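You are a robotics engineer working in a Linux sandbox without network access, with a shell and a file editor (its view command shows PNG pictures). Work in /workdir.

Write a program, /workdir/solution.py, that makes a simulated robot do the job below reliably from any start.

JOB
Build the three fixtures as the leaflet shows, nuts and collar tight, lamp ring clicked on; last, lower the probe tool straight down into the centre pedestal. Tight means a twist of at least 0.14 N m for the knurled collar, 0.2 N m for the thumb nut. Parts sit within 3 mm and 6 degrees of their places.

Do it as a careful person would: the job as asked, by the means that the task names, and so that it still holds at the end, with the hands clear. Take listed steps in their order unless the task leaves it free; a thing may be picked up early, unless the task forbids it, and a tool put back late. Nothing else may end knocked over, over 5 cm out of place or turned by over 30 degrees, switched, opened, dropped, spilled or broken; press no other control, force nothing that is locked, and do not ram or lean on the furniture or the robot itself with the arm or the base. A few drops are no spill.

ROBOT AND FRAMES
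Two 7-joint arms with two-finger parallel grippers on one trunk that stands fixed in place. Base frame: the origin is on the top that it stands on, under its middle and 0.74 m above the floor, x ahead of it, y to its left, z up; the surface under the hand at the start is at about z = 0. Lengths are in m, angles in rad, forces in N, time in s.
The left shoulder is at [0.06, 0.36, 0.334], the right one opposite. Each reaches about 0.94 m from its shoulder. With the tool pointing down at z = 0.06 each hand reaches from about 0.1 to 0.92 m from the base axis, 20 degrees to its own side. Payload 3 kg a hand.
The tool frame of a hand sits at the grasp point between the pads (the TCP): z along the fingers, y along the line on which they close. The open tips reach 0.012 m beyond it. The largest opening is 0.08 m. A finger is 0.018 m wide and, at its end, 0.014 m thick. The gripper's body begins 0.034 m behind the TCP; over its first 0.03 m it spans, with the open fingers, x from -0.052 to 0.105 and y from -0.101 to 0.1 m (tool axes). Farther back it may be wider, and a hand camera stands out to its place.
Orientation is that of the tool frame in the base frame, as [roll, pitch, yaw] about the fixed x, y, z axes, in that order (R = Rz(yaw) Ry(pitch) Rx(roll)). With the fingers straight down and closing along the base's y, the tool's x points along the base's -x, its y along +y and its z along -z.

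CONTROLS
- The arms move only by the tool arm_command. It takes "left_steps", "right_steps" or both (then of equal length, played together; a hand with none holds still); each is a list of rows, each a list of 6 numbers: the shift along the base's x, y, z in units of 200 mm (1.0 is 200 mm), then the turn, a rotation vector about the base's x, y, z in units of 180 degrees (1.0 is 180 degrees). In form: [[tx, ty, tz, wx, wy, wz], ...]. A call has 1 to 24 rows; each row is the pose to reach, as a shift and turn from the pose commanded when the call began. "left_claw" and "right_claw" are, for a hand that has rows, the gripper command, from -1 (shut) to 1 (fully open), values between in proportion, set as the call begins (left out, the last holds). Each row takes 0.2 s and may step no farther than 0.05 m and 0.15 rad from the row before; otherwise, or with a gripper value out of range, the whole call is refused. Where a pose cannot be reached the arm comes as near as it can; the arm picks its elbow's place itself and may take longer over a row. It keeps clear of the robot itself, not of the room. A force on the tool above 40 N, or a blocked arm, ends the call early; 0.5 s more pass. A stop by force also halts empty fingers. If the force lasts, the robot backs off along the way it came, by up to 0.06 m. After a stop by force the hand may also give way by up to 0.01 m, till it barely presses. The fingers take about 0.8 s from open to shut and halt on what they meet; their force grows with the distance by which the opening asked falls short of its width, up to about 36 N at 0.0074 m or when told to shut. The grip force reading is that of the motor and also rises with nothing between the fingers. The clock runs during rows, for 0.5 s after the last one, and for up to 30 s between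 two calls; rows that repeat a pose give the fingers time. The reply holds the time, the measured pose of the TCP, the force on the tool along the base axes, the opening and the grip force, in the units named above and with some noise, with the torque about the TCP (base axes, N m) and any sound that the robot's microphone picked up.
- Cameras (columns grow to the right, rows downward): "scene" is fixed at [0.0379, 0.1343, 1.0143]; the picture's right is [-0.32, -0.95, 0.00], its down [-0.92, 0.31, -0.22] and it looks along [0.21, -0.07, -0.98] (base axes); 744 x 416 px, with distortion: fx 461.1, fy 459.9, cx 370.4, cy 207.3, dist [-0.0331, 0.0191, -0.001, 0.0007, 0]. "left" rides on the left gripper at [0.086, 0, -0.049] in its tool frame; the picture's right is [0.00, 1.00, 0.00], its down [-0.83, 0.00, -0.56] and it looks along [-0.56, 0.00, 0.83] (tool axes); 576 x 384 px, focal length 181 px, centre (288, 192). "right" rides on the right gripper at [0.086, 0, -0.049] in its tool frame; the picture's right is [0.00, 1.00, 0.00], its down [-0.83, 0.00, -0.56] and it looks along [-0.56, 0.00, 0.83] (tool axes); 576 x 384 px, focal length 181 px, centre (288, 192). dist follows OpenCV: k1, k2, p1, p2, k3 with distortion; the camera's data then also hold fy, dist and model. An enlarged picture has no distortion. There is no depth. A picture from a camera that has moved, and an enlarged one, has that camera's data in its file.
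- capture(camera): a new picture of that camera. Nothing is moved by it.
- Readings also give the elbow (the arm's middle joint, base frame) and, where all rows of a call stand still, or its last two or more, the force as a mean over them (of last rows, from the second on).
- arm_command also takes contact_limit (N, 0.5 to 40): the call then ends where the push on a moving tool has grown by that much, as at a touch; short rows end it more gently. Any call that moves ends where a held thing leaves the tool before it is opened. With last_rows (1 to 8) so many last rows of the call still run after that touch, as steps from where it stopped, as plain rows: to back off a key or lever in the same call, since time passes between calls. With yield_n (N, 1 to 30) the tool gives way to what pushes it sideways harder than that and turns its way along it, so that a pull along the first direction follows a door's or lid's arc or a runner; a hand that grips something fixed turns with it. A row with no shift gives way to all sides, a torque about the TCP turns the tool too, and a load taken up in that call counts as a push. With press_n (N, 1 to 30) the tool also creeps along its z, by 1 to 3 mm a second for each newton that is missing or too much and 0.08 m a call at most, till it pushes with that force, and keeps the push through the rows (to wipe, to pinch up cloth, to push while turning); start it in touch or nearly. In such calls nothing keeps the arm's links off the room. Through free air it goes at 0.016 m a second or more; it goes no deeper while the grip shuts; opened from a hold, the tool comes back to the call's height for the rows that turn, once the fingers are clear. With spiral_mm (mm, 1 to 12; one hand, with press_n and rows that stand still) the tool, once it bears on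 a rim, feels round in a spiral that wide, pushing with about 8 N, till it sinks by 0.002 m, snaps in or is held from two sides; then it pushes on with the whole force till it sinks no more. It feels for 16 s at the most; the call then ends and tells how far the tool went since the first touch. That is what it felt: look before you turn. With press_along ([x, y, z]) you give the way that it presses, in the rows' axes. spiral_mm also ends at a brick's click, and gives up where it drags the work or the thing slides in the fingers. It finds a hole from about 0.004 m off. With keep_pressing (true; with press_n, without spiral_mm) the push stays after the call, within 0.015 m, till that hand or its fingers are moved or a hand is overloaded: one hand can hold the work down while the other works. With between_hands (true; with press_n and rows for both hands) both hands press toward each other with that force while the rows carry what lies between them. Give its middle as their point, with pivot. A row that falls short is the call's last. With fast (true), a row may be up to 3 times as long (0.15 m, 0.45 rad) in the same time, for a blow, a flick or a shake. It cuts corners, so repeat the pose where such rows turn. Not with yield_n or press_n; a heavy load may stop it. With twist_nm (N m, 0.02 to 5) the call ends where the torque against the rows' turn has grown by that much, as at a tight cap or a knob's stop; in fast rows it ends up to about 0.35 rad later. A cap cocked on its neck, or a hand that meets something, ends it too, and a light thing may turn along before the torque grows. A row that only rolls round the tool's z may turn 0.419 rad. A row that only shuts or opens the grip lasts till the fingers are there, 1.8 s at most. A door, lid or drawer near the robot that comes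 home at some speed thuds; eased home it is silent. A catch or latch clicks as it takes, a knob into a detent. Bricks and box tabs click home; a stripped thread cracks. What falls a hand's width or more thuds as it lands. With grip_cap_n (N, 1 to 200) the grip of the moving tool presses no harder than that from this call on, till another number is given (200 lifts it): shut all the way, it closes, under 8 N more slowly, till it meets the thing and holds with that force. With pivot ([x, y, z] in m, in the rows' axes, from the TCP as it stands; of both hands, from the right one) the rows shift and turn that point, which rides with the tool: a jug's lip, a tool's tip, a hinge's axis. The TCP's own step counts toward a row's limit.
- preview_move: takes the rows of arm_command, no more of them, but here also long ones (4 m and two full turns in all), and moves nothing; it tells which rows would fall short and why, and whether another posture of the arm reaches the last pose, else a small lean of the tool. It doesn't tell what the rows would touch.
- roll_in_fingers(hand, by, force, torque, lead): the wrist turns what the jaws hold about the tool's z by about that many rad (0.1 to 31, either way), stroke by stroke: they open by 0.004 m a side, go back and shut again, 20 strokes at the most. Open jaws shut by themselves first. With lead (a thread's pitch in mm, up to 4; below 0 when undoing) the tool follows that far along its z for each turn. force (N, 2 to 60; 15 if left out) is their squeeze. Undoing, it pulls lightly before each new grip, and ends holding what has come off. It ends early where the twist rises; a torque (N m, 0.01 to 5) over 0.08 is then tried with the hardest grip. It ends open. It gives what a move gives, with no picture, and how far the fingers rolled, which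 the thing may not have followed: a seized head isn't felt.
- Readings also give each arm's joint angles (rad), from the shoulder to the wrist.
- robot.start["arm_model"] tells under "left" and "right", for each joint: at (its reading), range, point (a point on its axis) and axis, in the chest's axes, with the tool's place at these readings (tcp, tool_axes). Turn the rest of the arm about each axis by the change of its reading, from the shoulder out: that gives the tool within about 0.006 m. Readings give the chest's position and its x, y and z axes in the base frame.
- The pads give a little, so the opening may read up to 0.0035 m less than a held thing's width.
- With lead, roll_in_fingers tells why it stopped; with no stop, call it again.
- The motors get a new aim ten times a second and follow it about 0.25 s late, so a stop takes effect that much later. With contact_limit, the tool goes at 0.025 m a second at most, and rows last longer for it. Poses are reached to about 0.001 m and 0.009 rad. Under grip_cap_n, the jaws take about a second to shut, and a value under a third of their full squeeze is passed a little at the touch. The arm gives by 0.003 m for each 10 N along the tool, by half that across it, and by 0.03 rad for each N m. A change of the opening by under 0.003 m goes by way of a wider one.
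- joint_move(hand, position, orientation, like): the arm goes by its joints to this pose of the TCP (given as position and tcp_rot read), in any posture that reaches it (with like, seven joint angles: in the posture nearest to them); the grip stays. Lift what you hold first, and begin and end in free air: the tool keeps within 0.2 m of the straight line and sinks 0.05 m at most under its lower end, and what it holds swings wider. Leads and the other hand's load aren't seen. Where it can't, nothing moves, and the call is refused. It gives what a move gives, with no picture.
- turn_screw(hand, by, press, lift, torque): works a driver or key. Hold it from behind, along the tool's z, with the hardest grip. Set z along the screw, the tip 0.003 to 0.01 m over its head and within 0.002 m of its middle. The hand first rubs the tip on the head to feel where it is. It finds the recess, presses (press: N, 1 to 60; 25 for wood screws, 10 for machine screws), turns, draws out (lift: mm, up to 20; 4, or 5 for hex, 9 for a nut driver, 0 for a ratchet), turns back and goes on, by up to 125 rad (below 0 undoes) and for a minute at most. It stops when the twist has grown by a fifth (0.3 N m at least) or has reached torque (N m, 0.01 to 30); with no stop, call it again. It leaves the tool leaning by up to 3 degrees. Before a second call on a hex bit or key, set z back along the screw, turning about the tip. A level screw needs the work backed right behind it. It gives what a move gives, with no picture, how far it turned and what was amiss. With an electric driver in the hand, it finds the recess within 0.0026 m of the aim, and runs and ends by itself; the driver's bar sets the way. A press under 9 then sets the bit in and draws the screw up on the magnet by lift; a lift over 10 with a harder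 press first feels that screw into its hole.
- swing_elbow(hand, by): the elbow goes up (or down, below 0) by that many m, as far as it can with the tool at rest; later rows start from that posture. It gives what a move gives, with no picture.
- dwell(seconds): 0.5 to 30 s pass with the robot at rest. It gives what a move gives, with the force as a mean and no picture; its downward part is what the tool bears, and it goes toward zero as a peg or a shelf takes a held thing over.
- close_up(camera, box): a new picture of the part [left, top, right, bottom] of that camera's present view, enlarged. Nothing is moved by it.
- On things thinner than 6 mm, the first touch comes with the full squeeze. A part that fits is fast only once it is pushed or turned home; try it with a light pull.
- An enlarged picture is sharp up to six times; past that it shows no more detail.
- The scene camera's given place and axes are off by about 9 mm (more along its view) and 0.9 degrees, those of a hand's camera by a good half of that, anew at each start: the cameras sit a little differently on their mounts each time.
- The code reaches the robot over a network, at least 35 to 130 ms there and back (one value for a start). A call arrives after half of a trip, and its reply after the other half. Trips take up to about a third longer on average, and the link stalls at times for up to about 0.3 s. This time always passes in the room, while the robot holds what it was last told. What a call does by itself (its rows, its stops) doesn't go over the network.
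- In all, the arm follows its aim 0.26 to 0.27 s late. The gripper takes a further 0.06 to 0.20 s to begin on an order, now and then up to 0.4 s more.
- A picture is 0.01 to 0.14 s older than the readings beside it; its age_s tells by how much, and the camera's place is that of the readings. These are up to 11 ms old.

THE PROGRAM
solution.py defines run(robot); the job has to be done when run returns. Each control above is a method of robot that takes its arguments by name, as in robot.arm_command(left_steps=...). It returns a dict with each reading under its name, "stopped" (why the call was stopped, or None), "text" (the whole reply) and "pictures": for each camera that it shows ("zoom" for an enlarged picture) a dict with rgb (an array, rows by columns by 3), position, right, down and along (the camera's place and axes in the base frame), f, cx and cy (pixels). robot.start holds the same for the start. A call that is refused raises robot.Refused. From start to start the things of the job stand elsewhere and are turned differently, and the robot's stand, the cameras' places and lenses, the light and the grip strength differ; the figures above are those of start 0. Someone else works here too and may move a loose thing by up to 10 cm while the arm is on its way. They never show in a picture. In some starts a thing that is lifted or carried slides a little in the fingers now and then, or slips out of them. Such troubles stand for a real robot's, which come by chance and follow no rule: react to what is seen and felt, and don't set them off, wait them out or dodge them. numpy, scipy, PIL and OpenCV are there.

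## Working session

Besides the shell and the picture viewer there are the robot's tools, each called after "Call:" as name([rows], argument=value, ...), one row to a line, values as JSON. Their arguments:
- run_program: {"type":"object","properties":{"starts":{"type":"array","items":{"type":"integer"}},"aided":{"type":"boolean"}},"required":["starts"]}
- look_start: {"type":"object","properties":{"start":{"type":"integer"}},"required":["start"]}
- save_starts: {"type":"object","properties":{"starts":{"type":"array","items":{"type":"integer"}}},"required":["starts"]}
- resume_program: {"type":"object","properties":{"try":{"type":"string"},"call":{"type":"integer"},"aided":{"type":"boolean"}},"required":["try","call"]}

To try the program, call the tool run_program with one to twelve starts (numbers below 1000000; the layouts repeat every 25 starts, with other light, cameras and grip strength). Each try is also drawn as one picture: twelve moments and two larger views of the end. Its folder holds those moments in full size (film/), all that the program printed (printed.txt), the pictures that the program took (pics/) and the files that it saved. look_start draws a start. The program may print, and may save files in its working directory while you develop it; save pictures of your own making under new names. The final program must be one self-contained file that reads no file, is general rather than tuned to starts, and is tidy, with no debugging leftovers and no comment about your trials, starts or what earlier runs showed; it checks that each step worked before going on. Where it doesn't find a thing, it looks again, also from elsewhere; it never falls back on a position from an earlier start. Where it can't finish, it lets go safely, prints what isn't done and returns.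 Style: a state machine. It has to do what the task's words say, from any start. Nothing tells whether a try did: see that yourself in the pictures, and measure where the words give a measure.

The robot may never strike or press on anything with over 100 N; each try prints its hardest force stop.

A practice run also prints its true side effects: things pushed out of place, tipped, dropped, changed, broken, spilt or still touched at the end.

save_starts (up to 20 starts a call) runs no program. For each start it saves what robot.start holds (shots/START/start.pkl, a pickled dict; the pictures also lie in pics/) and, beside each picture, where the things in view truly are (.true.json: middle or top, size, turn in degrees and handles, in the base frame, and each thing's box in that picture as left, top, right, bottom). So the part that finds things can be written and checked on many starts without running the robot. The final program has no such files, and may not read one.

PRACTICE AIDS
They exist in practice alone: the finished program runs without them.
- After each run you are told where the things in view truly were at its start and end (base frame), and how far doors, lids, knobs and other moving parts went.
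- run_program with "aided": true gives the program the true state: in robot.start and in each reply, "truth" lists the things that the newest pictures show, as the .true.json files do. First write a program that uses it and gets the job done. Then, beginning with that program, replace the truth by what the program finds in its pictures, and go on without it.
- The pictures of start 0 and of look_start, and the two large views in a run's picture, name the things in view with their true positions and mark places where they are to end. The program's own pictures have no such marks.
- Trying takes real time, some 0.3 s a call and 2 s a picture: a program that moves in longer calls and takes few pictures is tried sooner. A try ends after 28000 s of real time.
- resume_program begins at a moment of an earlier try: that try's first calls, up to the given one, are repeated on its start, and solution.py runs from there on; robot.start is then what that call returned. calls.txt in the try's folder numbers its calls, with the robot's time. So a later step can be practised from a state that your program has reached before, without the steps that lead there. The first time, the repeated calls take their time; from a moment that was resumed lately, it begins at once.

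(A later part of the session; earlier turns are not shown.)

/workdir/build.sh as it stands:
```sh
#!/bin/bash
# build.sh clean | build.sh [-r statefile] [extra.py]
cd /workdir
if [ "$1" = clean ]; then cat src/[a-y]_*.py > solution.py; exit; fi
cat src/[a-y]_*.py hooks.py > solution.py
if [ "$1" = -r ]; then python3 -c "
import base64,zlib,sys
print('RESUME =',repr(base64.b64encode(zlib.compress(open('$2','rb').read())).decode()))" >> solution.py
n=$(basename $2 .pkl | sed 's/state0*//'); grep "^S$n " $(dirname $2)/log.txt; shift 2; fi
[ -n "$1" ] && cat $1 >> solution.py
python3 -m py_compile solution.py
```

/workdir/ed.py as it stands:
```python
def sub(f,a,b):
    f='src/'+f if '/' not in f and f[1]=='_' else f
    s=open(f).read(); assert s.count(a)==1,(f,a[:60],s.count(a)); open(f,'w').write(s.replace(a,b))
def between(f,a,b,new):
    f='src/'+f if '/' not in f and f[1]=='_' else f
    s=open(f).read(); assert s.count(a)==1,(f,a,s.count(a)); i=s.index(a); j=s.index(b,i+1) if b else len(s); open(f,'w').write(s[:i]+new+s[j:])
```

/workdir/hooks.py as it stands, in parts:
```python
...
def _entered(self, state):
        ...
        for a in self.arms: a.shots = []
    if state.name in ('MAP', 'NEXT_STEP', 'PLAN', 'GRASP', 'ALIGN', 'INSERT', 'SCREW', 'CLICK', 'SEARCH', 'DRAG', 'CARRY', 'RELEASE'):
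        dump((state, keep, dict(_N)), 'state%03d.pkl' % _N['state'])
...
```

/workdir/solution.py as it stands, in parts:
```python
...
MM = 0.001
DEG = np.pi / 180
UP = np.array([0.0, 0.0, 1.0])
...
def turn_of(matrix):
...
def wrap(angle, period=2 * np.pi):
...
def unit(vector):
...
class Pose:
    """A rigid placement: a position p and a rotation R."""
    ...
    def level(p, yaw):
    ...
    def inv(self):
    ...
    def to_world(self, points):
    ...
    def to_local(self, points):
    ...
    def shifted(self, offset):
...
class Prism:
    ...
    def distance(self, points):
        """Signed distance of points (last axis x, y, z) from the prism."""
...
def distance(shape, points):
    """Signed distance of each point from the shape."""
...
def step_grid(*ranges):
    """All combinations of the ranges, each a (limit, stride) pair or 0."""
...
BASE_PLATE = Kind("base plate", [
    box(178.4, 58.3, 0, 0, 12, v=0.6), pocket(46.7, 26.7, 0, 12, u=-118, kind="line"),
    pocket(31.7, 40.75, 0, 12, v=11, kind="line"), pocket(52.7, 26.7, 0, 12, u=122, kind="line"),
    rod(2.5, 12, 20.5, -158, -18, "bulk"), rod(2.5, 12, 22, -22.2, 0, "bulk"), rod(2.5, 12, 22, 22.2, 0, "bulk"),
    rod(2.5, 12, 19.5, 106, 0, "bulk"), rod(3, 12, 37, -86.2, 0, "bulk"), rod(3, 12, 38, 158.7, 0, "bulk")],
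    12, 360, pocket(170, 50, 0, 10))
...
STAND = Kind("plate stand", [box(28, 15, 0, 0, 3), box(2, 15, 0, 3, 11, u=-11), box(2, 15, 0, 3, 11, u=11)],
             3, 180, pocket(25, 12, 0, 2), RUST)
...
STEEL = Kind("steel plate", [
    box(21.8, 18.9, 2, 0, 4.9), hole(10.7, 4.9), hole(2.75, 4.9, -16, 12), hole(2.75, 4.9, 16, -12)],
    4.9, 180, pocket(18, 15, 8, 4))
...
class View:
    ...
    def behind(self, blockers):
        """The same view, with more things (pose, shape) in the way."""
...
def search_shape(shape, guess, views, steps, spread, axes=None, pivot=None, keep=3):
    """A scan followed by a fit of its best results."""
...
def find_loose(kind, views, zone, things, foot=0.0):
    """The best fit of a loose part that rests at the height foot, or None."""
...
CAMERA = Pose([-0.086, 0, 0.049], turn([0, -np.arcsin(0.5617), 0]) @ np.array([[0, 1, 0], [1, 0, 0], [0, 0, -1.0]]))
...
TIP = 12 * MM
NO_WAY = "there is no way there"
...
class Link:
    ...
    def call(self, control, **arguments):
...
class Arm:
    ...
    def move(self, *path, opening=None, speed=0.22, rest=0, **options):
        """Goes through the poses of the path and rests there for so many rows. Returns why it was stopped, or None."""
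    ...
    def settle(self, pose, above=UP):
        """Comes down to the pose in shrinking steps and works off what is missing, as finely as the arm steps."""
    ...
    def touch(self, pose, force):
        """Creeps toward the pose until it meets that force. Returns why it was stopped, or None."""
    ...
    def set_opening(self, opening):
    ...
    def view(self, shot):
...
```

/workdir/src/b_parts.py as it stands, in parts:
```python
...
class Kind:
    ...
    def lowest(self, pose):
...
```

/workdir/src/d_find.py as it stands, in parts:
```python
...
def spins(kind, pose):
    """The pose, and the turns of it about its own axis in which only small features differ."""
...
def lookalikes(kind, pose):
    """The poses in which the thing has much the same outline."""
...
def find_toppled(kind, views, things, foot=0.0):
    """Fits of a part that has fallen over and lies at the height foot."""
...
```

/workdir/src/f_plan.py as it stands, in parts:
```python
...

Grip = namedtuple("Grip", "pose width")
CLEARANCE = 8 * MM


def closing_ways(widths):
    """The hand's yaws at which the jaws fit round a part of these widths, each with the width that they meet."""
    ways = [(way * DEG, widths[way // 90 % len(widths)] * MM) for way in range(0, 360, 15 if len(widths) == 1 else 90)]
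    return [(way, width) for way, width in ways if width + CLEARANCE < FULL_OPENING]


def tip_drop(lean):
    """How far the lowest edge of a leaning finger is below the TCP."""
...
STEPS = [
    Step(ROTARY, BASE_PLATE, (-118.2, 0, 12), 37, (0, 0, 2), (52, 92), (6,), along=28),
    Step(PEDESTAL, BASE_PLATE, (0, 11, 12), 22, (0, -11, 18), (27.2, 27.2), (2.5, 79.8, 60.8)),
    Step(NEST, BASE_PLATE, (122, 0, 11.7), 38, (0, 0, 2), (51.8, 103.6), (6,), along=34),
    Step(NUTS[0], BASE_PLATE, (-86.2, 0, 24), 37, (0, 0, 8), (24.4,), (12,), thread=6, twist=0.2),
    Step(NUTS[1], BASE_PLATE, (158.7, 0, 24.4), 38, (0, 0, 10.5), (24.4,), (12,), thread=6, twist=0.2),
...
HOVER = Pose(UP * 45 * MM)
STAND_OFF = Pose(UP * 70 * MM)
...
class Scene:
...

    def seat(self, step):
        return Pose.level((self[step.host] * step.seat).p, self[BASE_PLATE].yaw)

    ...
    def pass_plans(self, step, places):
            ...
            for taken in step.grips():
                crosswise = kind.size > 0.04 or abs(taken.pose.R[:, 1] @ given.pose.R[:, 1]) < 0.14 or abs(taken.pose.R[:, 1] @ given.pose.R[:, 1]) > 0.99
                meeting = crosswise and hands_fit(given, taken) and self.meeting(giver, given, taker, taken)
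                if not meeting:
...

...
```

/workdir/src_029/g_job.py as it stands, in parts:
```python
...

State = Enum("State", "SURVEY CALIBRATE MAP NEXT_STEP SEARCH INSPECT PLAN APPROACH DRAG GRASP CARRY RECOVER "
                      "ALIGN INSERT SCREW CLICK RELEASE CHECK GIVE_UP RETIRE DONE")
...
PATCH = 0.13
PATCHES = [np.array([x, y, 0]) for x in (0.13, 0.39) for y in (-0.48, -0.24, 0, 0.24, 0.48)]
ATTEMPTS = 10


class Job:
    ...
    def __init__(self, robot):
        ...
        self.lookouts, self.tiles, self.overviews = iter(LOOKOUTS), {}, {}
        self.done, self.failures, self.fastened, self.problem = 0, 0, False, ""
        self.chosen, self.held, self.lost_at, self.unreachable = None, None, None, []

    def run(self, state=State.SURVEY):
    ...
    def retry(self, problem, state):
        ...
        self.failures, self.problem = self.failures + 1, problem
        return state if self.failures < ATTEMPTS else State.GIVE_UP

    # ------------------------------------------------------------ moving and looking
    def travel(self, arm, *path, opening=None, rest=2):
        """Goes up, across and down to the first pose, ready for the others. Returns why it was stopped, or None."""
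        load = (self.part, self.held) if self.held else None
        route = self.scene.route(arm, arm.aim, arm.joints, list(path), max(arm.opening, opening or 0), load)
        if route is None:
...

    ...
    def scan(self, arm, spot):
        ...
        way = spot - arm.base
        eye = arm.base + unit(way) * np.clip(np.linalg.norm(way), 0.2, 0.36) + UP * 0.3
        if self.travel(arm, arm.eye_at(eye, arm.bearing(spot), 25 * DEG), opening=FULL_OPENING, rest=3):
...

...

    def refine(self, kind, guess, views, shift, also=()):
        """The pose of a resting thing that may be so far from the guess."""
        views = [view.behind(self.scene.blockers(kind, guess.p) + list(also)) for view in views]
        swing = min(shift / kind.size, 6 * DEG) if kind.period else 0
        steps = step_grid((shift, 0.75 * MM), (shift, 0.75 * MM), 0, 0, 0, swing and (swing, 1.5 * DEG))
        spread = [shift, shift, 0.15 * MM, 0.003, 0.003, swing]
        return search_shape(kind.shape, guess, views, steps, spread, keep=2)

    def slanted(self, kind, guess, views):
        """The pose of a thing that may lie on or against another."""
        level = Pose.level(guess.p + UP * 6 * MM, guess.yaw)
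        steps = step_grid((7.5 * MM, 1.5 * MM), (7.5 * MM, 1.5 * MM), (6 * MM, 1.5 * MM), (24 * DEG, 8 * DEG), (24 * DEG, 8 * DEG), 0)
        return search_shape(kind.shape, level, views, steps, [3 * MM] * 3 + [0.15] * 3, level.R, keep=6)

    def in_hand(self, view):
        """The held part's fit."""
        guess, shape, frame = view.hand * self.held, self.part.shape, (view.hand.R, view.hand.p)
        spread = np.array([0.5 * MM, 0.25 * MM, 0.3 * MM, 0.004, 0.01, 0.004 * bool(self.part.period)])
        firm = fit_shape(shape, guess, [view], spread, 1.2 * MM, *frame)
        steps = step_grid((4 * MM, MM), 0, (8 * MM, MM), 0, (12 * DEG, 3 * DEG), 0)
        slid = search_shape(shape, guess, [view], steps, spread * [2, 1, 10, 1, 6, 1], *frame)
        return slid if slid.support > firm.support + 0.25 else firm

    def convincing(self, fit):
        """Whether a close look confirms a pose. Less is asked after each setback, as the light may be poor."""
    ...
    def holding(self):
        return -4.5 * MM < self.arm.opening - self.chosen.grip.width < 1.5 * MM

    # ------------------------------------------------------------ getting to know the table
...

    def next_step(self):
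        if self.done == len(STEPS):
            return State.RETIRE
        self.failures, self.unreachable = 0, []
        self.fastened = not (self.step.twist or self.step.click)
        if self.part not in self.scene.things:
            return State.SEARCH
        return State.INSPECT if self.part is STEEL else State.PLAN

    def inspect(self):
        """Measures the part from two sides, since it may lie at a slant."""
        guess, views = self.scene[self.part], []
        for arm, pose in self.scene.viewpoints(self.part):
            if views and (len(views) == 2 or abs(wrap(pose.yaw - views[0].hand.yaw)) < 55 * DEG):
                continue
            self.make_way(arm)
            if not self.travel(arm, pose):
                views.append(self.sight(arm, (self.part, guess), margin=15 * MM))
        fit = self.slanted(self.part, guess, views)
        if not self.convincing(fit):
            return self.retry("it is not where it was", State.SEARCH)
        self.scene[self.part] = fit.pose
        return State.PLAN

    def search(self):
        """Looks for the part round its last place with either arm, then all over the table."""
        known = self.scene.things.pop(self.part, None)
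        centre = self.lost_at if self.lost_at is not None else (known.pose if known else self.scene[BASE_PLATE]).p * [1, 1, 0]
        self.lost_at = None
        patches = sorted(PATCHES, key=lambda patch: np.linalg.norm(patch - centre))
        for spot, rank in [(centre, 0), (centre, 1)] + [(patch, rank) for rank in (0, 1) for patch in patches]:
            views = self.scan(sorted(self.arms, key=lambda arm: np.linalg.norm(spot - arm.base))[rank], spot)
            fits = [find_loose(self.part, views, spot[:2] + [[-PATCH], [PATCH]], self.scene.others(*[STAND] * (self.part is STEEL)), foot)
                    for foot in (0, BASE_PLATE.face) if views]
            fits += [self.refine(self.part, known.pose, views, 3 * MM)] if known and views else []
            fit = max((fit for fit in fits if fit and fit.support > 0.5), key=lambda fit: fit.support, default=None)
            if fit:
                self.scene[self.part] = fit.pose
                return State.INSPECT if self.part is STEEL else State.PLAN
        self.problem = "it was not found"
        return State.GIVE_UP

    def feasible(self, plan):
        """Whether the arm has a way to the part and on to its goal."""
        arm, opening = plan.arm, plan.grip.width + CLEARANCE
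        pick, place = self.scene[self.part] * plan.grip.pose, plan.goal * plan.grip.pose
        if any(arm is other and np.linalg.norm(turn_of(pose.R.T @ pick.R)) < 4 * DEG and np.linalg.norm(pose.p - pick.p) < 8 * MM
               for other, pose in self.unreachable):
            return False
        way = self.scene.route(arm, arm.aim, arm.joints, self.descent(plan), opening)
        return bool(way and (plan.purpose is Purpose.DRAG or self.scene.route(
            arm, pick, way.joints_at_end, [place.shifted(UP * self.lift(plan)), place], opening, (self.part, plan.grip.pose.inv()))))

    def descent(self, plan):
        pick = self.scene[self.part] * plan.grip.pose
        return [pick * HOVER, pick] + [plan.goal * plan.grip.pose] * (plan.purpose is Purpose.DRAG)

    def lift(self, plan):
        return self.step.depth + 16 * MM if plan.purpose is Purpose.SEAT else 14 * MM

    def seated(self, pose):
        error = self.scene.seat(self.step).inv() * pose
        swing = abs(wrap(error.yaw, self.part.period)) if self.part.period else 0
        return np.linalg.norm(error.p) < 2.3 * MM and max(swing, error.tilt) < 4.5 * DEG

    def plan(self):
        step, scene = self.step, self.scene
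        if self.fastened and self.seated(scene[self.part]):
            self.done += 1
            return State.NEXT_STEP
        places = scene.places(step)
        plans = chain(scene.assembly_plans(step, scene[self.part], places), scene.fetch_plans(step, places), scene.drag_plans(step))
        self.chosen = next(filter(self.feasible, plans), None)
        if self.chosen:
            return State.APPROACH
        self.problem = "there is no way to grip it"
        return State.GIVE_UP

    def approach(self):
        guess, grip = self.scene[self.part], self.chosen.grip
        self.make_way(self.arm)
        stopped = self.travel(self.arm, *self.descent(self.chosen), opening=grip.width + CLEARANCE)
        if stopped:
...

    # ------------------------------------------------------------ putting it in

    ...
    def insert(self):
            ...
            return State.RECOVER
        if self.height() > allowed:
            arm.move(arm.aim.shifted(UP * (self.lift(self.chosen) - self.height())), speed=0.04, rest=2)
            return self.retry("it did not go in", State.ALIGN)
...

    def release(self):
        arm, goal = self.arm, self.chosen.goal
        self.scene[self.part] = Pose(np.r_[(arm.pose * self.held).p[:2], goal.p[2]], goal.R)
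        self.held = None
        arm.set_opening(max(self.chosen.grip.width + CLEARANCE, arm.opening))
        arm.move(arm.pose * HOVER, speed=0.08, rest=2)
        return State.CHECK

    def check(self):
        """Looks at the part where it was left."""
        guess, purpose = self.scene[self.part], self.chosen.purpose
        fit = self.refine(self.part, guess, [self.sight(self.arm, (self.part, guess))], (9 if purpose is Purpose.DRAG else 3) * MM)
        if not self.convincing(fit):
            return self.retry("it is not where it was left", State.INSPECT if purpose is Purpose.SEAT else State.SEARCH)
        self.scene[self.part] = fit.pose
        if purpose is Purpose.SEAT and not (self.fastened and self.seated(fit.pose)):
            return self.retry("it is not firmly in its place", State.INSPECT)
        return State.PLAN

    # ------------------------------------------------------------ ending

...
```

```bash
cd /workdir && grep -n -B8 -A3 "slipped" runs/029_start0/log.txt runs/029_start5/log.txt | cut -c1-330 | head -50
```

```text
runs/029_start0/log.txt-178-   #122 t237 l5   -> (491.2 369.2 32.2 y-15.1 t0.2) o32.4 F[0.0, -0.1, 0.4] T[0.01, -0.02, -0.01] q[0.1,0.4,-0.1,2.6,0.1,0.2,-0.4] 
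runs/029_start0/log.txt-179-  *#123 t238 l4  {'contact_limit': 6} -> (490.9 369.1 23.7 y-15.1 t0.1) o32.4 F[1.2, 0.6, -0.5] T[-0.03, 0.03, -0.01] q[0.1,0.4,-0.1,2.6,0.1,0.2,-0.4] 
runs/029_start0/log.txt-180-   #124 t239 l1  {'left_claw': -1.0} -> (490.9 369.1 23.6 y-15.1 t0.1) o23.5 F[-0.8, 0.0, -0.6] T[0.01, 0.01, 0.01] q[0.1,0.4,-0.1,2.6,0.1,0.2,-0.4] 
runs/029_start0/log.txt-181-S46 #124 CARRY first thumb nut real 414 
runs/029_start0/log.txt-182-   #125 t242 l4   -> (490.9 369.2 105.8 y-15.1 t0.1) o23.5 F[-0.7, 0.4, -0.3] T[0.02, -0.01, 0.01] q[0.1,0.1,-0.1,2.6,0.0,0.4,-0.3] 
runs/029_start0/log.txt-183-  *#126 t244 l0 joint_move  -> (310.4 37.0 106.9 y-45.0 t0.5) o0.1 F[-0.8, 0.1, 0.4] T[-0.01, -0.01, 0.03] q[0.8,0.1,0.1,2.7,-0.1,0.4,0.2] stopped: the held thing left the tool
runs/029_start0/log.txt-184-S47 #126 RECOVER first thumb nut real 419 
runs/029_start0/log.txt-185-   #127 t245 l3   -> (310.5 37.2 151.6 y-45.0 t0.5) o0.1 F[-0.5, -0.4, 0.2] T[-0.03, 0.0, -0.01] q[0.8,-0.1,0.1,2.7,0.0,0.5,0.1] 
runs/029_start0/log.txt:186:PRINT first thumb nut: it slipped out of the fingers
runs/029_start0/log.txt-187-S48 #127 SEARCH first thumb nut real 420 
runs/029_start0/log.txt-188-   #128 t247 l0 joint_move  -> (315.5 30.0 219.2 y-52.2 t25.0) o0.1 F[0.1, -0.4, -0.1] T[-0.01, 0.02, 0.0] q[0.8,0.0,0.1,2.3,-0.0,1.2,0.0] 
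runs/029_start0/log.txt-189-   #129 t249 l4  {'left_claw': 1.0} -> (315.6 30.1 219.3 y-52.2 t25.0) o80.0 F[-0.7, -0.1, 0.7] T[-0.01, 0.02, -0.01] q[0.8,0.0,0.1,2.3,-0.0,1.2,0.0] 
--
runs/029_start5/log.txt-223-S55 #156 GRASP first thumb nut real 682 
runs/029_start5/log.txt-224-   #157 t542 l5   -> (309.6 35.8 56.2 y-44.7 t0.3) o31.9 F[-0.5, 0.7, -0.3] T[-0.01, 0.04, 0.03] q[0.9,0.2,0.0,2.7,-0.0,0.2,0.2] 
runs/029_start5/log.txt-225-  *#158 t544 l4  {'contact_limit': 6} -> (309.5 35.9 47.3 y-44.7 t0.3) o31.9 F[0.1, -0.6, 0.2] T[0.01, 0.01, 0.03] q[0.9,0.3,0.0,2.7,-0.0,0.2,0.2] 
runs/029_start5/log.txt-226-   #159 t545 l1  {'left_claw': -1.0} -> (309.8 36.2 47.5 y-44.7 t0.3) o23.8 F[2.4, 1.1, 1.2] T[-0.02, -0.01, 0.02] q[0.9,0.3,0.0,2.7,-0.0,0.2,0.2] 
runs/029_start5/log.txt-227-S56 #159 CARRY first thumb nut real 685 
runs/029_start5/log.txt-228-  *#160 t546 l2   -> (309.6 35.4 78.8 y-44.8 t0.1) o0.1 F[-0.3, 0.2, -0.1] T[-0.02, -0.02, -0.01] q[0.9,0.2,0.0,2.7,-0.0,0.3,0.2] stop row 2: the held thing left the tool
runs/029_start5/log.txt-229-S57 #160 RECOVER first thumb nut real 686 
runs/029_start5/log.txt-230-   #161 t548 l3   -> (309.0 35.9 119.4 y-44.8 t0.6) o0.1 F[-1.0, -0.2, -0.2] T[0.01, 0.02, 0.01] q[0.9,0.0,0.0,2.7,-0.0,0.4,0.2] 
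runs/029_start5/log.txt:231:PRINT first thumb nut: it slipped out of the fingers
runs/029_start5/log.txt-232-S58 #161 SEARCH first thumb nut real 686 
runs/029_start5/log.txt-233-   #162 t550 l0 joint_move  -> (314.4 29.2 219.8 y-52.6 t25.0) o0.1 F[0.9, -0.9, 0.4] T[0.03, 0.01, -0.01] q[0.9,0.0,0.1,2.3,-0.0,1.2,0.0] 
runs/029_start5/log.txt-234-   #163 t552 l4  {'left_claw': 1.0} -> (314.3 29.1 219.3 y-52.4 t25.0) o79.6 F[-0.4, -0.9, 0.3] T[0.01, 0.01, 0.0] q[0.9,0.0,0.1,2.3,-0.0,1.2,0.0] 
--
runs/029_start5/log.txt-242-S61 #171 GRASP first thumb nut real 698 
runs/029_start5/log.txt-243-   #172 t561 l5   -> (309.8 35.8 56.4 y-44.7 t0.6) o32.4 F[0.0, 0.4, 0.5] T[-0.05, -0.01, 0.0] q[0.9,0.2,0.0,2.7,-0.0,0.2,0.1] 
runs/029_start5/log.txt-244-  *#173 t562 l4  {'contact_limit': 6} -> (309.6 36.1 47.6 y-44.7 t0.6) o32.4 F[0.3, -0.3, -0.6] T[-0.01, -0.01, 0.03] q[0.9,0.3,0.0,2.7,-0.0,0.2,0.1] 
runs/029_start5/log.txt-245-   #174 t563 l1  {'left_claw': -1.0} -> (309.8 36.3 47.7 y-44.7 t0.6) o23.6 F[1.2, 1.2, 0.2] T[-0.05, 0.05, 0.03] q[0.9,0.3,0.0,2.7,-0.0,0.2,0.1] 
runs/029_start5/log.txt-246-S62 #174 CARRY first thumb nut real 701 
runs/029_start5/log.txt-247-  *#175 t564 l2   -> (310.6 35.9 79.3 y-44.7 t0.3) o0.0 F[-0.6, -0.1, 0.6] T[0.02, 0.0, 0.03] q[0.9,0.2,0.0,2.7,-0.0,0.3,0.1] stop row 2: the held thing left the tool
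runs/029_start5/log.txt-248-S63 #175 RECOVER first thumb nut real 702 
runs/029_start5/log.txt-249-   #176 t566 l3   -> (311.2 35.6 120.3 y-44.7 t0.3) o0.0 F[0.1, 0.4, 0.1] T[-0.02, 0.04, 0.01] q[0.9,0.0,0.0,2.7,0.0,0.4,0.1] 
runs/029_start5/log.txt:250:PRINT first thumb nut: it slipped out of the fingers
runs/029_start5/log.txt-251-S64 #176 SEARCH first thumb nut real 702 
runs/029_start5/log.txt-252-   #177 t568 l0 joint_move  -> (315.0 30.2 219.4 y-52.4 t24.9) o0.0 F[-0.4, -0.3, -0.6] T[0.0, -0.03, -0.02] q[0.9,0.0,0.0,2.3,-0.0,1.2,-0.0] 
runs/029_start5/log.txt-253-   #178 t570 l4  {'left_claw': 1.0} -> (315.0 30.3 219.2 y-52.4 t24.9) o80.0 F[-0.1, 0.8, -0.4] T[-0.01, 0.0, 0.01] q[0.9,0.0,0.0,2.3,-0.0,1.2,-0.0] 
--
runs/029_start5/log.txt-261-S67 #186 GRASP first thumb nut real 713 
runs/029_start5/log.txt-262-   #187 t578 l5   -> (309.6 36.5 56.5 y-60.0 t0.3) o32.9 F[0.0, 0.0, 0.1] T[0.0, 0.02, 0.0] q[0.9,0.2,0.0,2.7,-0.0,0.2,-0.1] 
runs/029_start5/log.txt-263-  *#188 t580 l4  {'contact_limit': 6} -> (309.7 36.6 47.6 y-60.0 t0.4) o32.9 F[0.3, -0.3, 0.5] T[0.01, 0.01, -0.01] q[0.9,0.3,0.0,2.7,-0.0,0.2,-0.1] 
runs/029_start5/log.txt-264-   #189 t581 l1  {'left_claw': -1.0} -> (309.7 36.6 47.8 y-59.9 t0.4) o23.5 F[-0.2, 0.2, 1.3] T[-0.04, -0.03, 0.03] q[0.9,0.3,0.0,2.7,-0.0,0.2,-0.1] 
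runs/029_start5/log.txt-265-S68 #189 CARRY first thumb nut real 715 
runs/029_start5/log.txt-266-  *#190 t582 l2   -> (309.8 37.0 53.9 y-59.7 t0.5) o0.1 F[-1.3, 0.7, 4.8] T[0.0, -0.03, 0.01] q[0.9,0.3,0.0,2.7,0.0,0.2,-0.1] stop row 2: the force on the tool passed its limit at 40 N (the readings are from after the stop)
runs/029_start5/log.txt-267-S69 #190 RECOVER first thumb nut real 717 
runs/029_start5/log.txt-268-   #191 t583 l3   -> (309.5 37.1 97.1 y-59.7 t0.5) o0.1 F[1.0, 0.6, 0.2] T[0.03, 0.05, -0.02] q[0.9,0.1,0.0,2.7,0.0,0.3,-0.1] 
runs/029_start5/log.txt:269:PRINT first thumb nut: it slipped out of the fingers
runs/029_start5/log.txt-270-S70 #191 SEARCH first thumb nut real 718 
runs/029_start5/log.txt-271-   #192 t585 l0 joint_move  -> (314.9 30.4 219.3 y-52.3 t25.0) o0.1 F[0.0, -0.2, 0.0] T[0.01, -0.01, -0.03] q[0.9,0.0,0.0,2.3,-0.0,1.2,0.0] 
```

```bash
cd /workdir && cat > /tmp/e1.py <<'EOF'
from ed import *
G='g_job.py'
sub(G,'''"SURVEY CALIBRATE MAP NEXT_STEP SEARCH INSPECT PLAN APPROACH DRAG GRASP CARRY RECOVER "''','''"SURVEY CALIBRATE MAP NEXT_STEP SEARCH INSPECT PLAN APPROACH DRAG GRASP CARRY TAKE RECOVER "''')
sub(G,'''for x in (0.13, 0.39) for y in (-0.48, -0.24, 0, 0.24, 0.48)]
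ATTEMPTS = 10
''','''for x in (0.13, 0.38, 0.62) for y in (-0.48, -0.24, 0, 0.24, 0.48)]
# How many setbacks, and how many plans in all, one step may take.
SETBACKS, ROUNDS = 12, 30
''')
sub(G,'''        self.done, self.failures, self.fastened, self.problem = 0, 0, False, ""
        self.chosen, self.held, self.lost_at, self.unreachable = None, None, None, []
''','''        self.done, self.failures, self.rounds, self.fastened, self.problem = 0, 0, 0, False, ""
        self.chosen, self.held, self.unreachable = None, None, []
        self.patches, self.hints, self.leads = [], [], []
''')
sub(G,'''        return state if self.failures < ATTEMPTS else State.GIVE_UP
''','''        return state if self.failures < SETBACKS else State.GIVE_UP

    def seek(self, centre=None):
        """Takes the part off the map and starts a search: round the centre with either arm, then all over the table."""
        known = self.scene.things.pop(self.part, None)
        self.hints, self.leads = [self.scene.seat(self.step)] + ([known.pose] if known else []), []
        centre = (self.hints[-1].p if centre is None else centre) * [1, 1, 0]
        patches = sorted(PATCHES, key=lambda patch: np.linalg.norm(patch - centre))
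        self.patches = [(centre, 0), (centre, 1)] + [(patch, rank) for rank in (0, 1) for patch in patches]
        return State.SEARCH
''')
sub(G,'''        load = (self.part, self.held) if self.held else None
''','''        load = (self.part, self.held) if self.held and arm is self.arm else None
''')
sub(G,'''np.clip(np.linalg.norm(way), 0.2, 0.36) + UP * 0.3''','''np.clip(np.linalg.norm(way), 0.2, max(np.linalg.norm(way) - 0.12, 0.36)) + UP * 0.3''')
between(G,'''    def refine(self''','''    def in_hand(self''','''    def refine(self, kind, guess, views, shift, also=()):
        """The pose of a resting thing that may be so far from the guess."""
        views = [view.behind(self.scene.blockers(kind, guess.p) + list(also)) for view in views]
        swing = min(shift / kind.reach, 6 * DEG) if kind.period or guess.tilt > 30 * DEG else 0
        steps = step_grid((shift, 0.75 * MM), (shift, 0.75 * MM), 0, 0, 0, swing and (swing, 1.5 * DEG))
        spread = [shift, shift, 0.15 * MM, 0.003, 0.003, swing]
        return search_shape(kind.shape, guess, views, steps, spread, pivot=guess.to_world(kind.middle), keep=2)

    def recognise(self, guesses, views, shift):
        """The best fit of the part near one of the guesses, of which the first is the likeliest."""
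        fits = [self.refine(self.part, guess, views, shift) for guess in guesses]
        return max(fits, key=lambda fit: fit.support + 0.02 * (fit is fits[0]))

    def slanted(self, kind, guess, views):
        """The pose of a thing that may lie on or against another."""
        start = (Pose.level(guess.p, guess.yaw) if guess.tilt < 30 * DEG else guess).shifted(UP * 6 * MM)
        views = [view.behind(self.scene.blockers(kind, guess.p)) for view in views]
        steps = step_grid((7.5 * MM, 1.5 * MM), (7.5 * MM, 1.5 * MM), (6 * MM, 1.5 * MM), (24 * DEG, 8 * DEG), (24 * DEG, 8 * DEG), 0)
        return search_shape(kind.shape, start, views, steps, [3 * MM] * 3 + [0.15] * 3, pivot=start.to_world(kind.middle), keep=6)

''')
between(G,'''    def next_step(self''','''    def feasible(self''','''    def next_step(self):
        if self.done == len(STEPS):
            return State.RETIRE
        self.failures, self.rounds, self.unreachable = 0, 0, []
        self.fastened = not self.step.thread
        if self.part not in self.scene.things:
            return self.seek()
        return State.INSPECT if self.part is STEEL else State.PLAN

    def search(self):
        """Follows up the next lead, or scans the next patch of table for new ones."""
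        part = self.part
        if self.leads:
            self.scene[part] = self.leads.pop(0)
            return State.INSPECT
        if not self.patches:
            self.problem = "it was not found"
            return State.GIVE_UP
        spot, rank = self.patches.pop(0)
        views = self.scan(sorted(self.arms, key=lambda arm: np.linalg.norm(spot - arm.base))[rank], spot)
        others = self.scene.others(*[STAND] * (part is STEEL))
        fits = [self.refine(part, hint, views, 3 * MM) for hint in self.hints if np.abs(hint.p - spot)[:2].max() < 1.3 * PATCH and views]
        for foot in (0, BASE_PLATE.face) if views else ():
            found = [find_loose(part, views, spot[:2] + [[-PATCH], [PATCH]], others, foot)] + find_toppled(part, views, others, foot)
            fits += [fit for fit in found if fit and (not foot or self.scene.over_plate(fit.pose.to_world(part.middle)))]
        for fit in sorted(fits, key=lambda fit: -fit.support):
            middle = fit.pose.to_world(part.middle)
            twins = [lead for lead in self.leads if np.linalg.norm(lead.to_world(part.middle) - middle) < part.reach]
            if fit.support > 0.55 and len(twins) < 2 and len(self.leads) < 4:
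                self.leads.append(fit.pose)
        return State.SEARCH

    def inspect(self):
        """Measures the part from two sides, since it may lie at a slant or the other way round."""
        part, guess, views = self.part, self.scene[self.part], []
        middle = guess.to_world(part.middle)
        for arm, pose in self.scene.viewpoints(part):
            if len(views) == 2 or views and unit((pose * CAMERA).p - middle) @ unit(views[0].camera.p - middle) > np.cos(35 * DEG):
                continue
            self.make_way(arm)
            if not self.travel(arm, pose, opening=0.04 + CLEARANCE):
                views.append(self.sight(arm, (part, guess), margin=15 * MM))
        fit = self.recognise(lookalikes(part, guess), views, 6 * MM)
        free = self.slanted(part, fit.pose, views)
        if free.support > fit.support + 0.08 and part.lowest(free.pose) > -1.5 * MM:
            fit = free
        if self.convincing(fit):
            self.scene[part], self.patches = fit.pose, []
            return State.PLAN
        if not self.patches:
            return self.retry("it is not where it was", self.seek())
        del self.scene.things[part]
        return State.SEARCH

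''')
between(G,'''    def feasible(self''','''    # ------------------------------------------------------------ putting it in''','''    def feasible(self, plan):
        """Whether the arm has a way to the part and on to its goal."""
        arm, opening = plan.arm, plan.grip.width + CLEARANCE
        pick = self.scene[self.part] * plan.grip.pose
        if any(arm is other and np.linalg.norm(turn_of(pose.R.T @ pick.R)) < 4 * DEG and np.linalg.norm(pose.p - pick.p) < 8 * MM
               for other, pose in self.unreachable):
            return False
        way = self.scene.route(arm, arm.aim, arm.joints, self.descent(plan), opening)
        return bool(way and (plan.purpose is Purpose.DRAG or self.scene.route(
            arm, pick, way.joints_at_end, self.delivery(plan, plan.grip.pose), opening, (self.part, plan.grip.pose.inv()))))

    def descent(self, plan):
        """The hand's last poses on its way to the part."""
        pick = self.scene[self.part] * plan.grip.pose
        return [pick * HOVER, pick] + [plan.goal * plan.grip.pose] * (plan.purpose is Purpose.DRAG)

    def delivery(self, plan, grip):
        """The hand's last poses on the part's way to its goal."""
        lift = {Purpose.SEAT: self.step.depth + 16 * MM, Purpose.FETCH: 14 * MM, Purpose.PASS: 0}[plan.purpose]
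        return [(plan.goal * grip).shifted(UP * lift), plan.goal * grip]

    def seated(self, pose, above=0.0):
        """Whether a part at this pose is in its seat, or no more than so far above it."""
        error = self.scene.seat(self.step).inv() * pose
        swing = abs(wrap(error.yaw, self.part.period)) if self.part.period else 0
        return np.linalg.norm(error.p - UP * np.clip(error.p[2], 0, above)) < 2.3 * MM and max(swing, error.tilt) < 4.5 * DEG

    def plan(self):
        step, scene, pose = self.step, self.scene, self.scene[self.part]
        if self.fastened and self.seated(pose):
            self.done += 1
            return State.NEXT_STEP
        places, self.rounds = scene.places(step), self.rounds + 1
        plans = chain(scene.assembly_plans(step, pose, places), scene.fetch_plans(step, places),
                      scene.pass_plans(step, places) if pose.tilt > 50 * DEG else (), scene.drag_plans(step))
        self.chosen = next(filter(self.feasible, plans), None)
        if self.chosen and self.rounds <= ROUNDS:
            return State.APPROACH
        self.problem = "there is no way to grip it"
        return State.GIVE_UP

    def approach(self):
        """Brings the hand over the part and takes a close look at it."""
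        guess, grip = self.scene[self.part], self.chosen.grip
        self.make_way(self.arm)
        stopped = self.travel(self.arm, *self.descent(self.chosen), opening=grip.width + CLEARANCE)
        if stopped:
            self.unreachable.append((self.arm, guess * grip.pose))
            return State.PLAN if stopped == NO_WAY else self.retry(f"the arm did not get there ({stopped})", State.PLAN)
        fit = self.recognise(spins(self.part, guess), [self.sight(self.arm, (self.part, guess))], 6 * MM)
        if not self.convincing(fit):
            return self.retry("it is not where it was", self.seek())
        self.scene[self.part] = fit.pose
        if np.linalg.norm(turn_of(fit.pose.R @ guess.R.T)) > 10 * DEG:
            return State.PLAN
        if self.chosen.purpose is Purpose.DRAG:
            return State.DRAG
        if self.scene.effort(self.arm, fit.pose, grip, self.scene.obstacles(self.part, near=fit.pose.p)) == np.inf:
            return State.PLAN
        return State.GRASP

    def drag(self):
        """Slides the part along under the fingertips. It lags behind them, so it is then looked for anew."""
        arm, pose = self.arm, self.scene[self.part]
        start, shift = pose * self.chosen.grip.pose, (self.chosen.goal.p - pose.p) * [1, 1, 0]
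        arm.settle(start.shifted(UP * 4 * MM), start.R[:, 2])
        arm.touch(start.shifted(-UP * 6 * MM), 3)
        stopped = arm.move(arm.aim.shifted(shift), speed=0.03, press_n=5, press_along=[0, 0, -1])
        arm.move(arm.aim.shifted(UP * 8 * MM), arm.aim.shifted(UP * 8 * MM) * HOVER, speed=0.08, rest=2)
        self.unreachable.append((arm, start))
        state = self.seek(pose.p + shift / 2)
        return self.retry("it could not be slid", state) if stopped else state

    def close_on(self, arm, hand, grip):
        """Takes the part with the hand at this pose. Returns what went wrong, or None."""
        part, back = self.part, hand.R[:, 2]
        clear = (grip.pose.to_local(part.skin)[:, 2].max() + TIP + 3 * MM)
        arm.settle(hand.shifted(back * clear), back)
        if arm.touch(hand, 6) and np.linalg.norm(arm.pose.p - hand.p) > 2.2 * MM:
            return "the fingers met something on their way to it"
        arm.set_opening(0)
        return None if grip.fits(arm.opening) else "the fingers did not close on it"

    def back_off(self, arm, grip, by=HOVER):
        arm.set_opening(max(grip.width + CLEARANCE, arm.opening))
        arm.move(arm.pose * by, speed=0.08, rest=2)

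    def grasp(self):
        arm, grip, pose = self.arm, self.chosen.grip, self.scene[self.part]
        problem = self.close_on(arm, pose * grip.pose, grip)
        if problem:
            self.back_off(arm, grip)
            self.unreachable.append((arm, pose * grip.pose))
            return self.retry(problem, State.INSPECT)
        self.held = grip.pose.inv().shifted(arm.pose.to_local((pose * grip.pose).p) * [1, 0, 1])
        if self.step.thread and self.seated(pose, self.step.thread):
            return State.SCREW if self.step.twist else State.CLICK
        return State.CARRY

    def carry(self):
        path = self.delivery(self.chosen, self.held.inv())
        if self.travel(self.arm, *path) or not self.holding():
            return State.RECOVER
        if self.chosen.purpose is Purpose.FETCH:
            self.arm.touch(path[-1].shifted(-UP * MM), 3)
        return {Purpose.SEAT: State.ALIGN, Purpose.FETCH: State.RELEASE, Purpose.PASS: State.TAKE}[self.chosen.purpose]

    def take(self):
        """The other hand takes the part by its top, and the first lets go."""
        part, giver, sequel = self.part, self.arm, self.chosen.sequel
        taker, grip, guess = sequel.arm, sequel.grip, self.arm.pose * self.held
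        if self.travel(taker, guess * grip.pose * STAND_OFF, guess * grip.pose, opening=grip.width + CLEARANCE):
            self.park(taker)
            return State.RECOVER
        views = [self.sight(arm, (part, guess), margin=10 * MM) for arm in self.arms]
        views = [view.behind(other.blockers) for view, other in zip(views, views[::-1])]
        pose = self.in_both_views(guess, views).pose
        problem = self.close_on(taker, pose * grip.pose, grip) if self.holding() else "it is gone"
        loser = taker if problem else giver
        if not problem:
            self.held = grip.pose.inv().shifted(taker.pose.to_local((pose * grip.pose).p) * [1, 0, 1])
        self.back_off(loser, grip if problem else self.chosen.grip, STAND_OFF)
        self.chosen = self.chosen if problem else sequel
        self.park(loser)
        return State.RECOVER if problem or not self.holding() else State.CARRY

    def recover(self):
        """After a carry that went wrong: takes the part back, or looks for it if it has left the fingers."""
        arm, origin = self.arm, self.scene[self.part]
        if self.holding():
            self.unreachable.append((arm, origin * self.chosen.grip.pose))
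            self.chosen = self.chosen._replace(goal=origin, purpose=Purpose.FETCH)
            return self.retry("the way was blocked", State.CARRY)
        centre, self.held = ((arm.pose * self.held).p + origin.p) / 2, None
        arm.move(arm.pose * HOVER, speed=0.1)
        return self.retry("it slipped out of the fingers", self.seek(centre))

''')
sub(G,'''        return -4.5 * MM < self.arm.opening - self.chosen.grip.width < 1.5 * MM
''','''        return self.chosen.grip.fits(self.arm.opening)
''')
sub(G,'''    def convincing(self''','''    def in_both_views(self, guess, views):
        """The fit of a part that one hand holds up to the other."""
        hand = self.arm.pose
        steps = step_grid((6 * MM, 1.5 * MM), (1.5 * MM, 1.5 * MM), (6 * MM, 1.5 * MM), 0, (16 * DEG, 4 * DEG), 0)
        return search_shape(self.part.shape, guess, views, steps, [2 * MM, MM, 2 * MM, 0.02, 0.06, 0.02], hand.R, hand.p)

    def convincing(self''')
between(G,'''        if self.height() > allowed:
''','''    def release(self''','''        if self.height() > max(allowed, step.depth - 3 * MM) or step.thread and self.height() > allowed:
            arm.move(self.delivery(self.chosen, self.held.inv())[0], speed=0.04, rest=2)
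            return self.retry("it did not go in", State.ALIGN)
        return State.SCREW if step.twist else State.CLICK if step.click else State.RELEASE

    def screw(self):
        """Turns the part down its thread, setting the fingers back to their place after every few strokes."""
        arm, seated = self.arm, self.chosen.goal * self.held.inv()
        arm.set_opening(self.chosen.grip.width + CLEARANCE)
        for _ in range(9):
            arm.move(Pose.level(seated.p + UP * MM, arm.pose.yaw), speed=0.03, rest=1)
            reply = self.link.call("roll_in_fingers", hand=arm.hand, by=10, force=20, torque=self.step.twist * 1.5, lead=1.0)
            arm.aim = arm.pose
            if reply["stopped"] or "stopped:" in reply["text"]:
                break
        self.fastened = "rose to the torque" in reply["text"]
        return State.RELEASE

    def click(self):
        """Presses on the part, unless it has already been heard to snap on."""
        if "snap" not in self.link.heard:
            self.arm.move(self.arm.aim, rest=10, press_n=self.step.click, press_along=[0, 0, -1])
        self.fastened = "snap" in self.link.heard or self.height() < MM
        return State.RELEASE

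''')
between(G,'''    def release(self''','''    # ------------------------------------------------------------ ending''','''    def release(self):
        goal = self.chosen.goal
        self.scene[self.part], self.held = Pose(np.r_[(self.arm.pose * self.held).p[:2], goal.p[2]], goal.R), None
        self.back_off(self.arm, self.chosen.grip)
        return State.CHECK

    def check(self):
        """Looks at the part where it was left."""
        guess = self.scene[self.part]
        fit = self.refine(self.part, guess, [self.sight(self.arm, (self.part, guess))], 3 * MM)
        if not self.convincing(fit):
            return self.retry("it is not where it was left", State.INSPECT)
        self.scene[self.part] = fit.pose
        if self.chosen.purpose is Purpose.SEAT and not (self.fastened and self.seated(fit.pose)):
            return self.retry("it is not firmly in its place", State.INSPECT)
        return State.PLAN

''')
F='f_plan.py'
sub(F,'''Grip = namedtuple("Grip", "pose width")
CLEARANCE = 8 * MM

''','''CLEARANCE = 8 * MM


class Grip(namedtuple("Grip", "pose width")):
    """The hand's pose in a part's frame, and the width that the jaws meet there."""

    def fits(self, opening):
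        return -4.5 * MM < opening - self.width < 1.5 * MM

''')
sub(F,'''    def seat(self, step):''','''    def over_plate(self, point):
        return distance(BASE_PLATE.shape[:1], self[BASE_PLATE].to_local(point * [1, 1, 0] + UP * 6 * MM)) < 0

    def seat(self, step):''')
sub(F,'''                crosswise = kind.size > 0.04 or abs(taken.pose.R[:, 1] @ given.pose.R[:, 1]) < 0.14 or abs(taken.pose.R[:, 1] @ given.pose.R[:, 1]) > 0.99
                meeting = crosswise and''','''                square = kind.period or not 0.14 < abs(taken.pose.R[:, 1] @ given.pose.R[:, 1]) < 0.99
                meeting = square and''')
EOF
python3 /tmp/e1.py && cat > x.py <<'EOF'
EOF
./build.sh && python3 -m pyflakes solution.py 2>&1 | head; time python3 t4.py 0 2 5 6 7 9
```

```text
python3.13: No module named pyflakes
0 pedest fetch-r45 R 4s; first  L 6s; second fetch-r15 L 17s; chrome L 5s; steel  fetch-r0 L 5s; brass  L 5s; blue r drag-l50[ 38. -12.] R 13s; spring L 6s; pedest L 6s; knurle R gap20/4 5s; lamp r fetch-l15 L 8s; reader fetch-l0 R 5s 100s
2 pedest fetch-r40 R 5s; nest b drag-r40[31. 26.] L 5s; first  L 4s; second fetch-r15 L 10s; chrome L 4s; steel  drag-r18[-40.  -3.] L 33s; brass  L 4s; blue r fetch-r25 L 11s; spring L 5s; green  R 5s; pedest L 7s; knurle R gap20/4 5s; lamp r R 4s; reader fetch-r25 R 3s 111s
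5 pedest fetch-r15 R 3s; first  L 4s; second fetch-r0 L 13s; steel  drag-r23[-40.  -4.] fetch-l35 L 43s; brass  L 4s; blue r R 5s; spring L gap5/20 4s; pedest L 5s; knurle R gap20/4 3s; lamp r fetch-l25 L 6s; reader fetch-r25 R 4s 108s
6 pedest fetch-r35 R 4s; nest b drag-r35[ 3. 40.] fetch-l25 L 9s; first  L 4s; second fetch-r15 L 11s; chrome L 4s; steel  drag-l18[ 9. 39.] R gap5/11 8s; blue r drag-l50[ 33. -23.] R 12s; spring L 4s; green  fetch-l25 L 5s; pedest L 6s; knurle R gap15/4 5s; lamp r fetch-l15 L 7s; reader fetch-l0 R 4s 89s
7 pedest fetch-r25 L 4s; nest b drag-r50[18. 57.] fetch-l25 L 15s; first  L 5s; second fetch-r25 L 14s; chrome L 5s; steel  GIVE_UP(348,204) 32s; blue r fetch-r25 L 14s; spring L 4s; pedest L 5s; knurle R gap20/4 3s; lamp r drag-l50[39.  8.] R 6s; reader fetch-l0 R 4s 123s
Still running in the background as job /tmp/bash_jobs.1000/21bd84deb985 (pid 5538).
```

```bash
cd /workdir && kill -- -$(cat /tmp/bash_jobs.1000/21bd84deb985/pid) 2>/dev/null; cat > /tmp/e2.py <<'EOF'
from ed import *
G='g_job.py'
sub(G,'''        if self.height() > max(allowed, step.depth - 3 * MM) or step.thread and self.height() > allowed:
''','''        if self.height() > allowed + (0 if step.thread else np.clip(step.depth - 5 * MM, 0, 4 * MM)):
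''')
EOF
python3 /tmp/e2.py; sed -i 's/^_watch(.slanted.*$/&\n_watch("in_both_views", lambda self, guess, views: (self.part, guess, views))/' hooks.py; sed -i "s/'DRAG', 'CARRY', 'RELEASE'/'DRAG', 'CARRY', 'RELEASE', 'INSPECT', 'TAKE'/" hooks.py; grep -n "lookouts" src/g_job.py; ./build.sh && echo ok
```

```text
26:        self.lookouts, self.tiles, self.overviews = iter(LOOKOUTS), {}, {}
88:        """Pictures of the arm's half of the table from one of the lookouts."""
168:        lookout = next(self.lookouts, None)
ok
```

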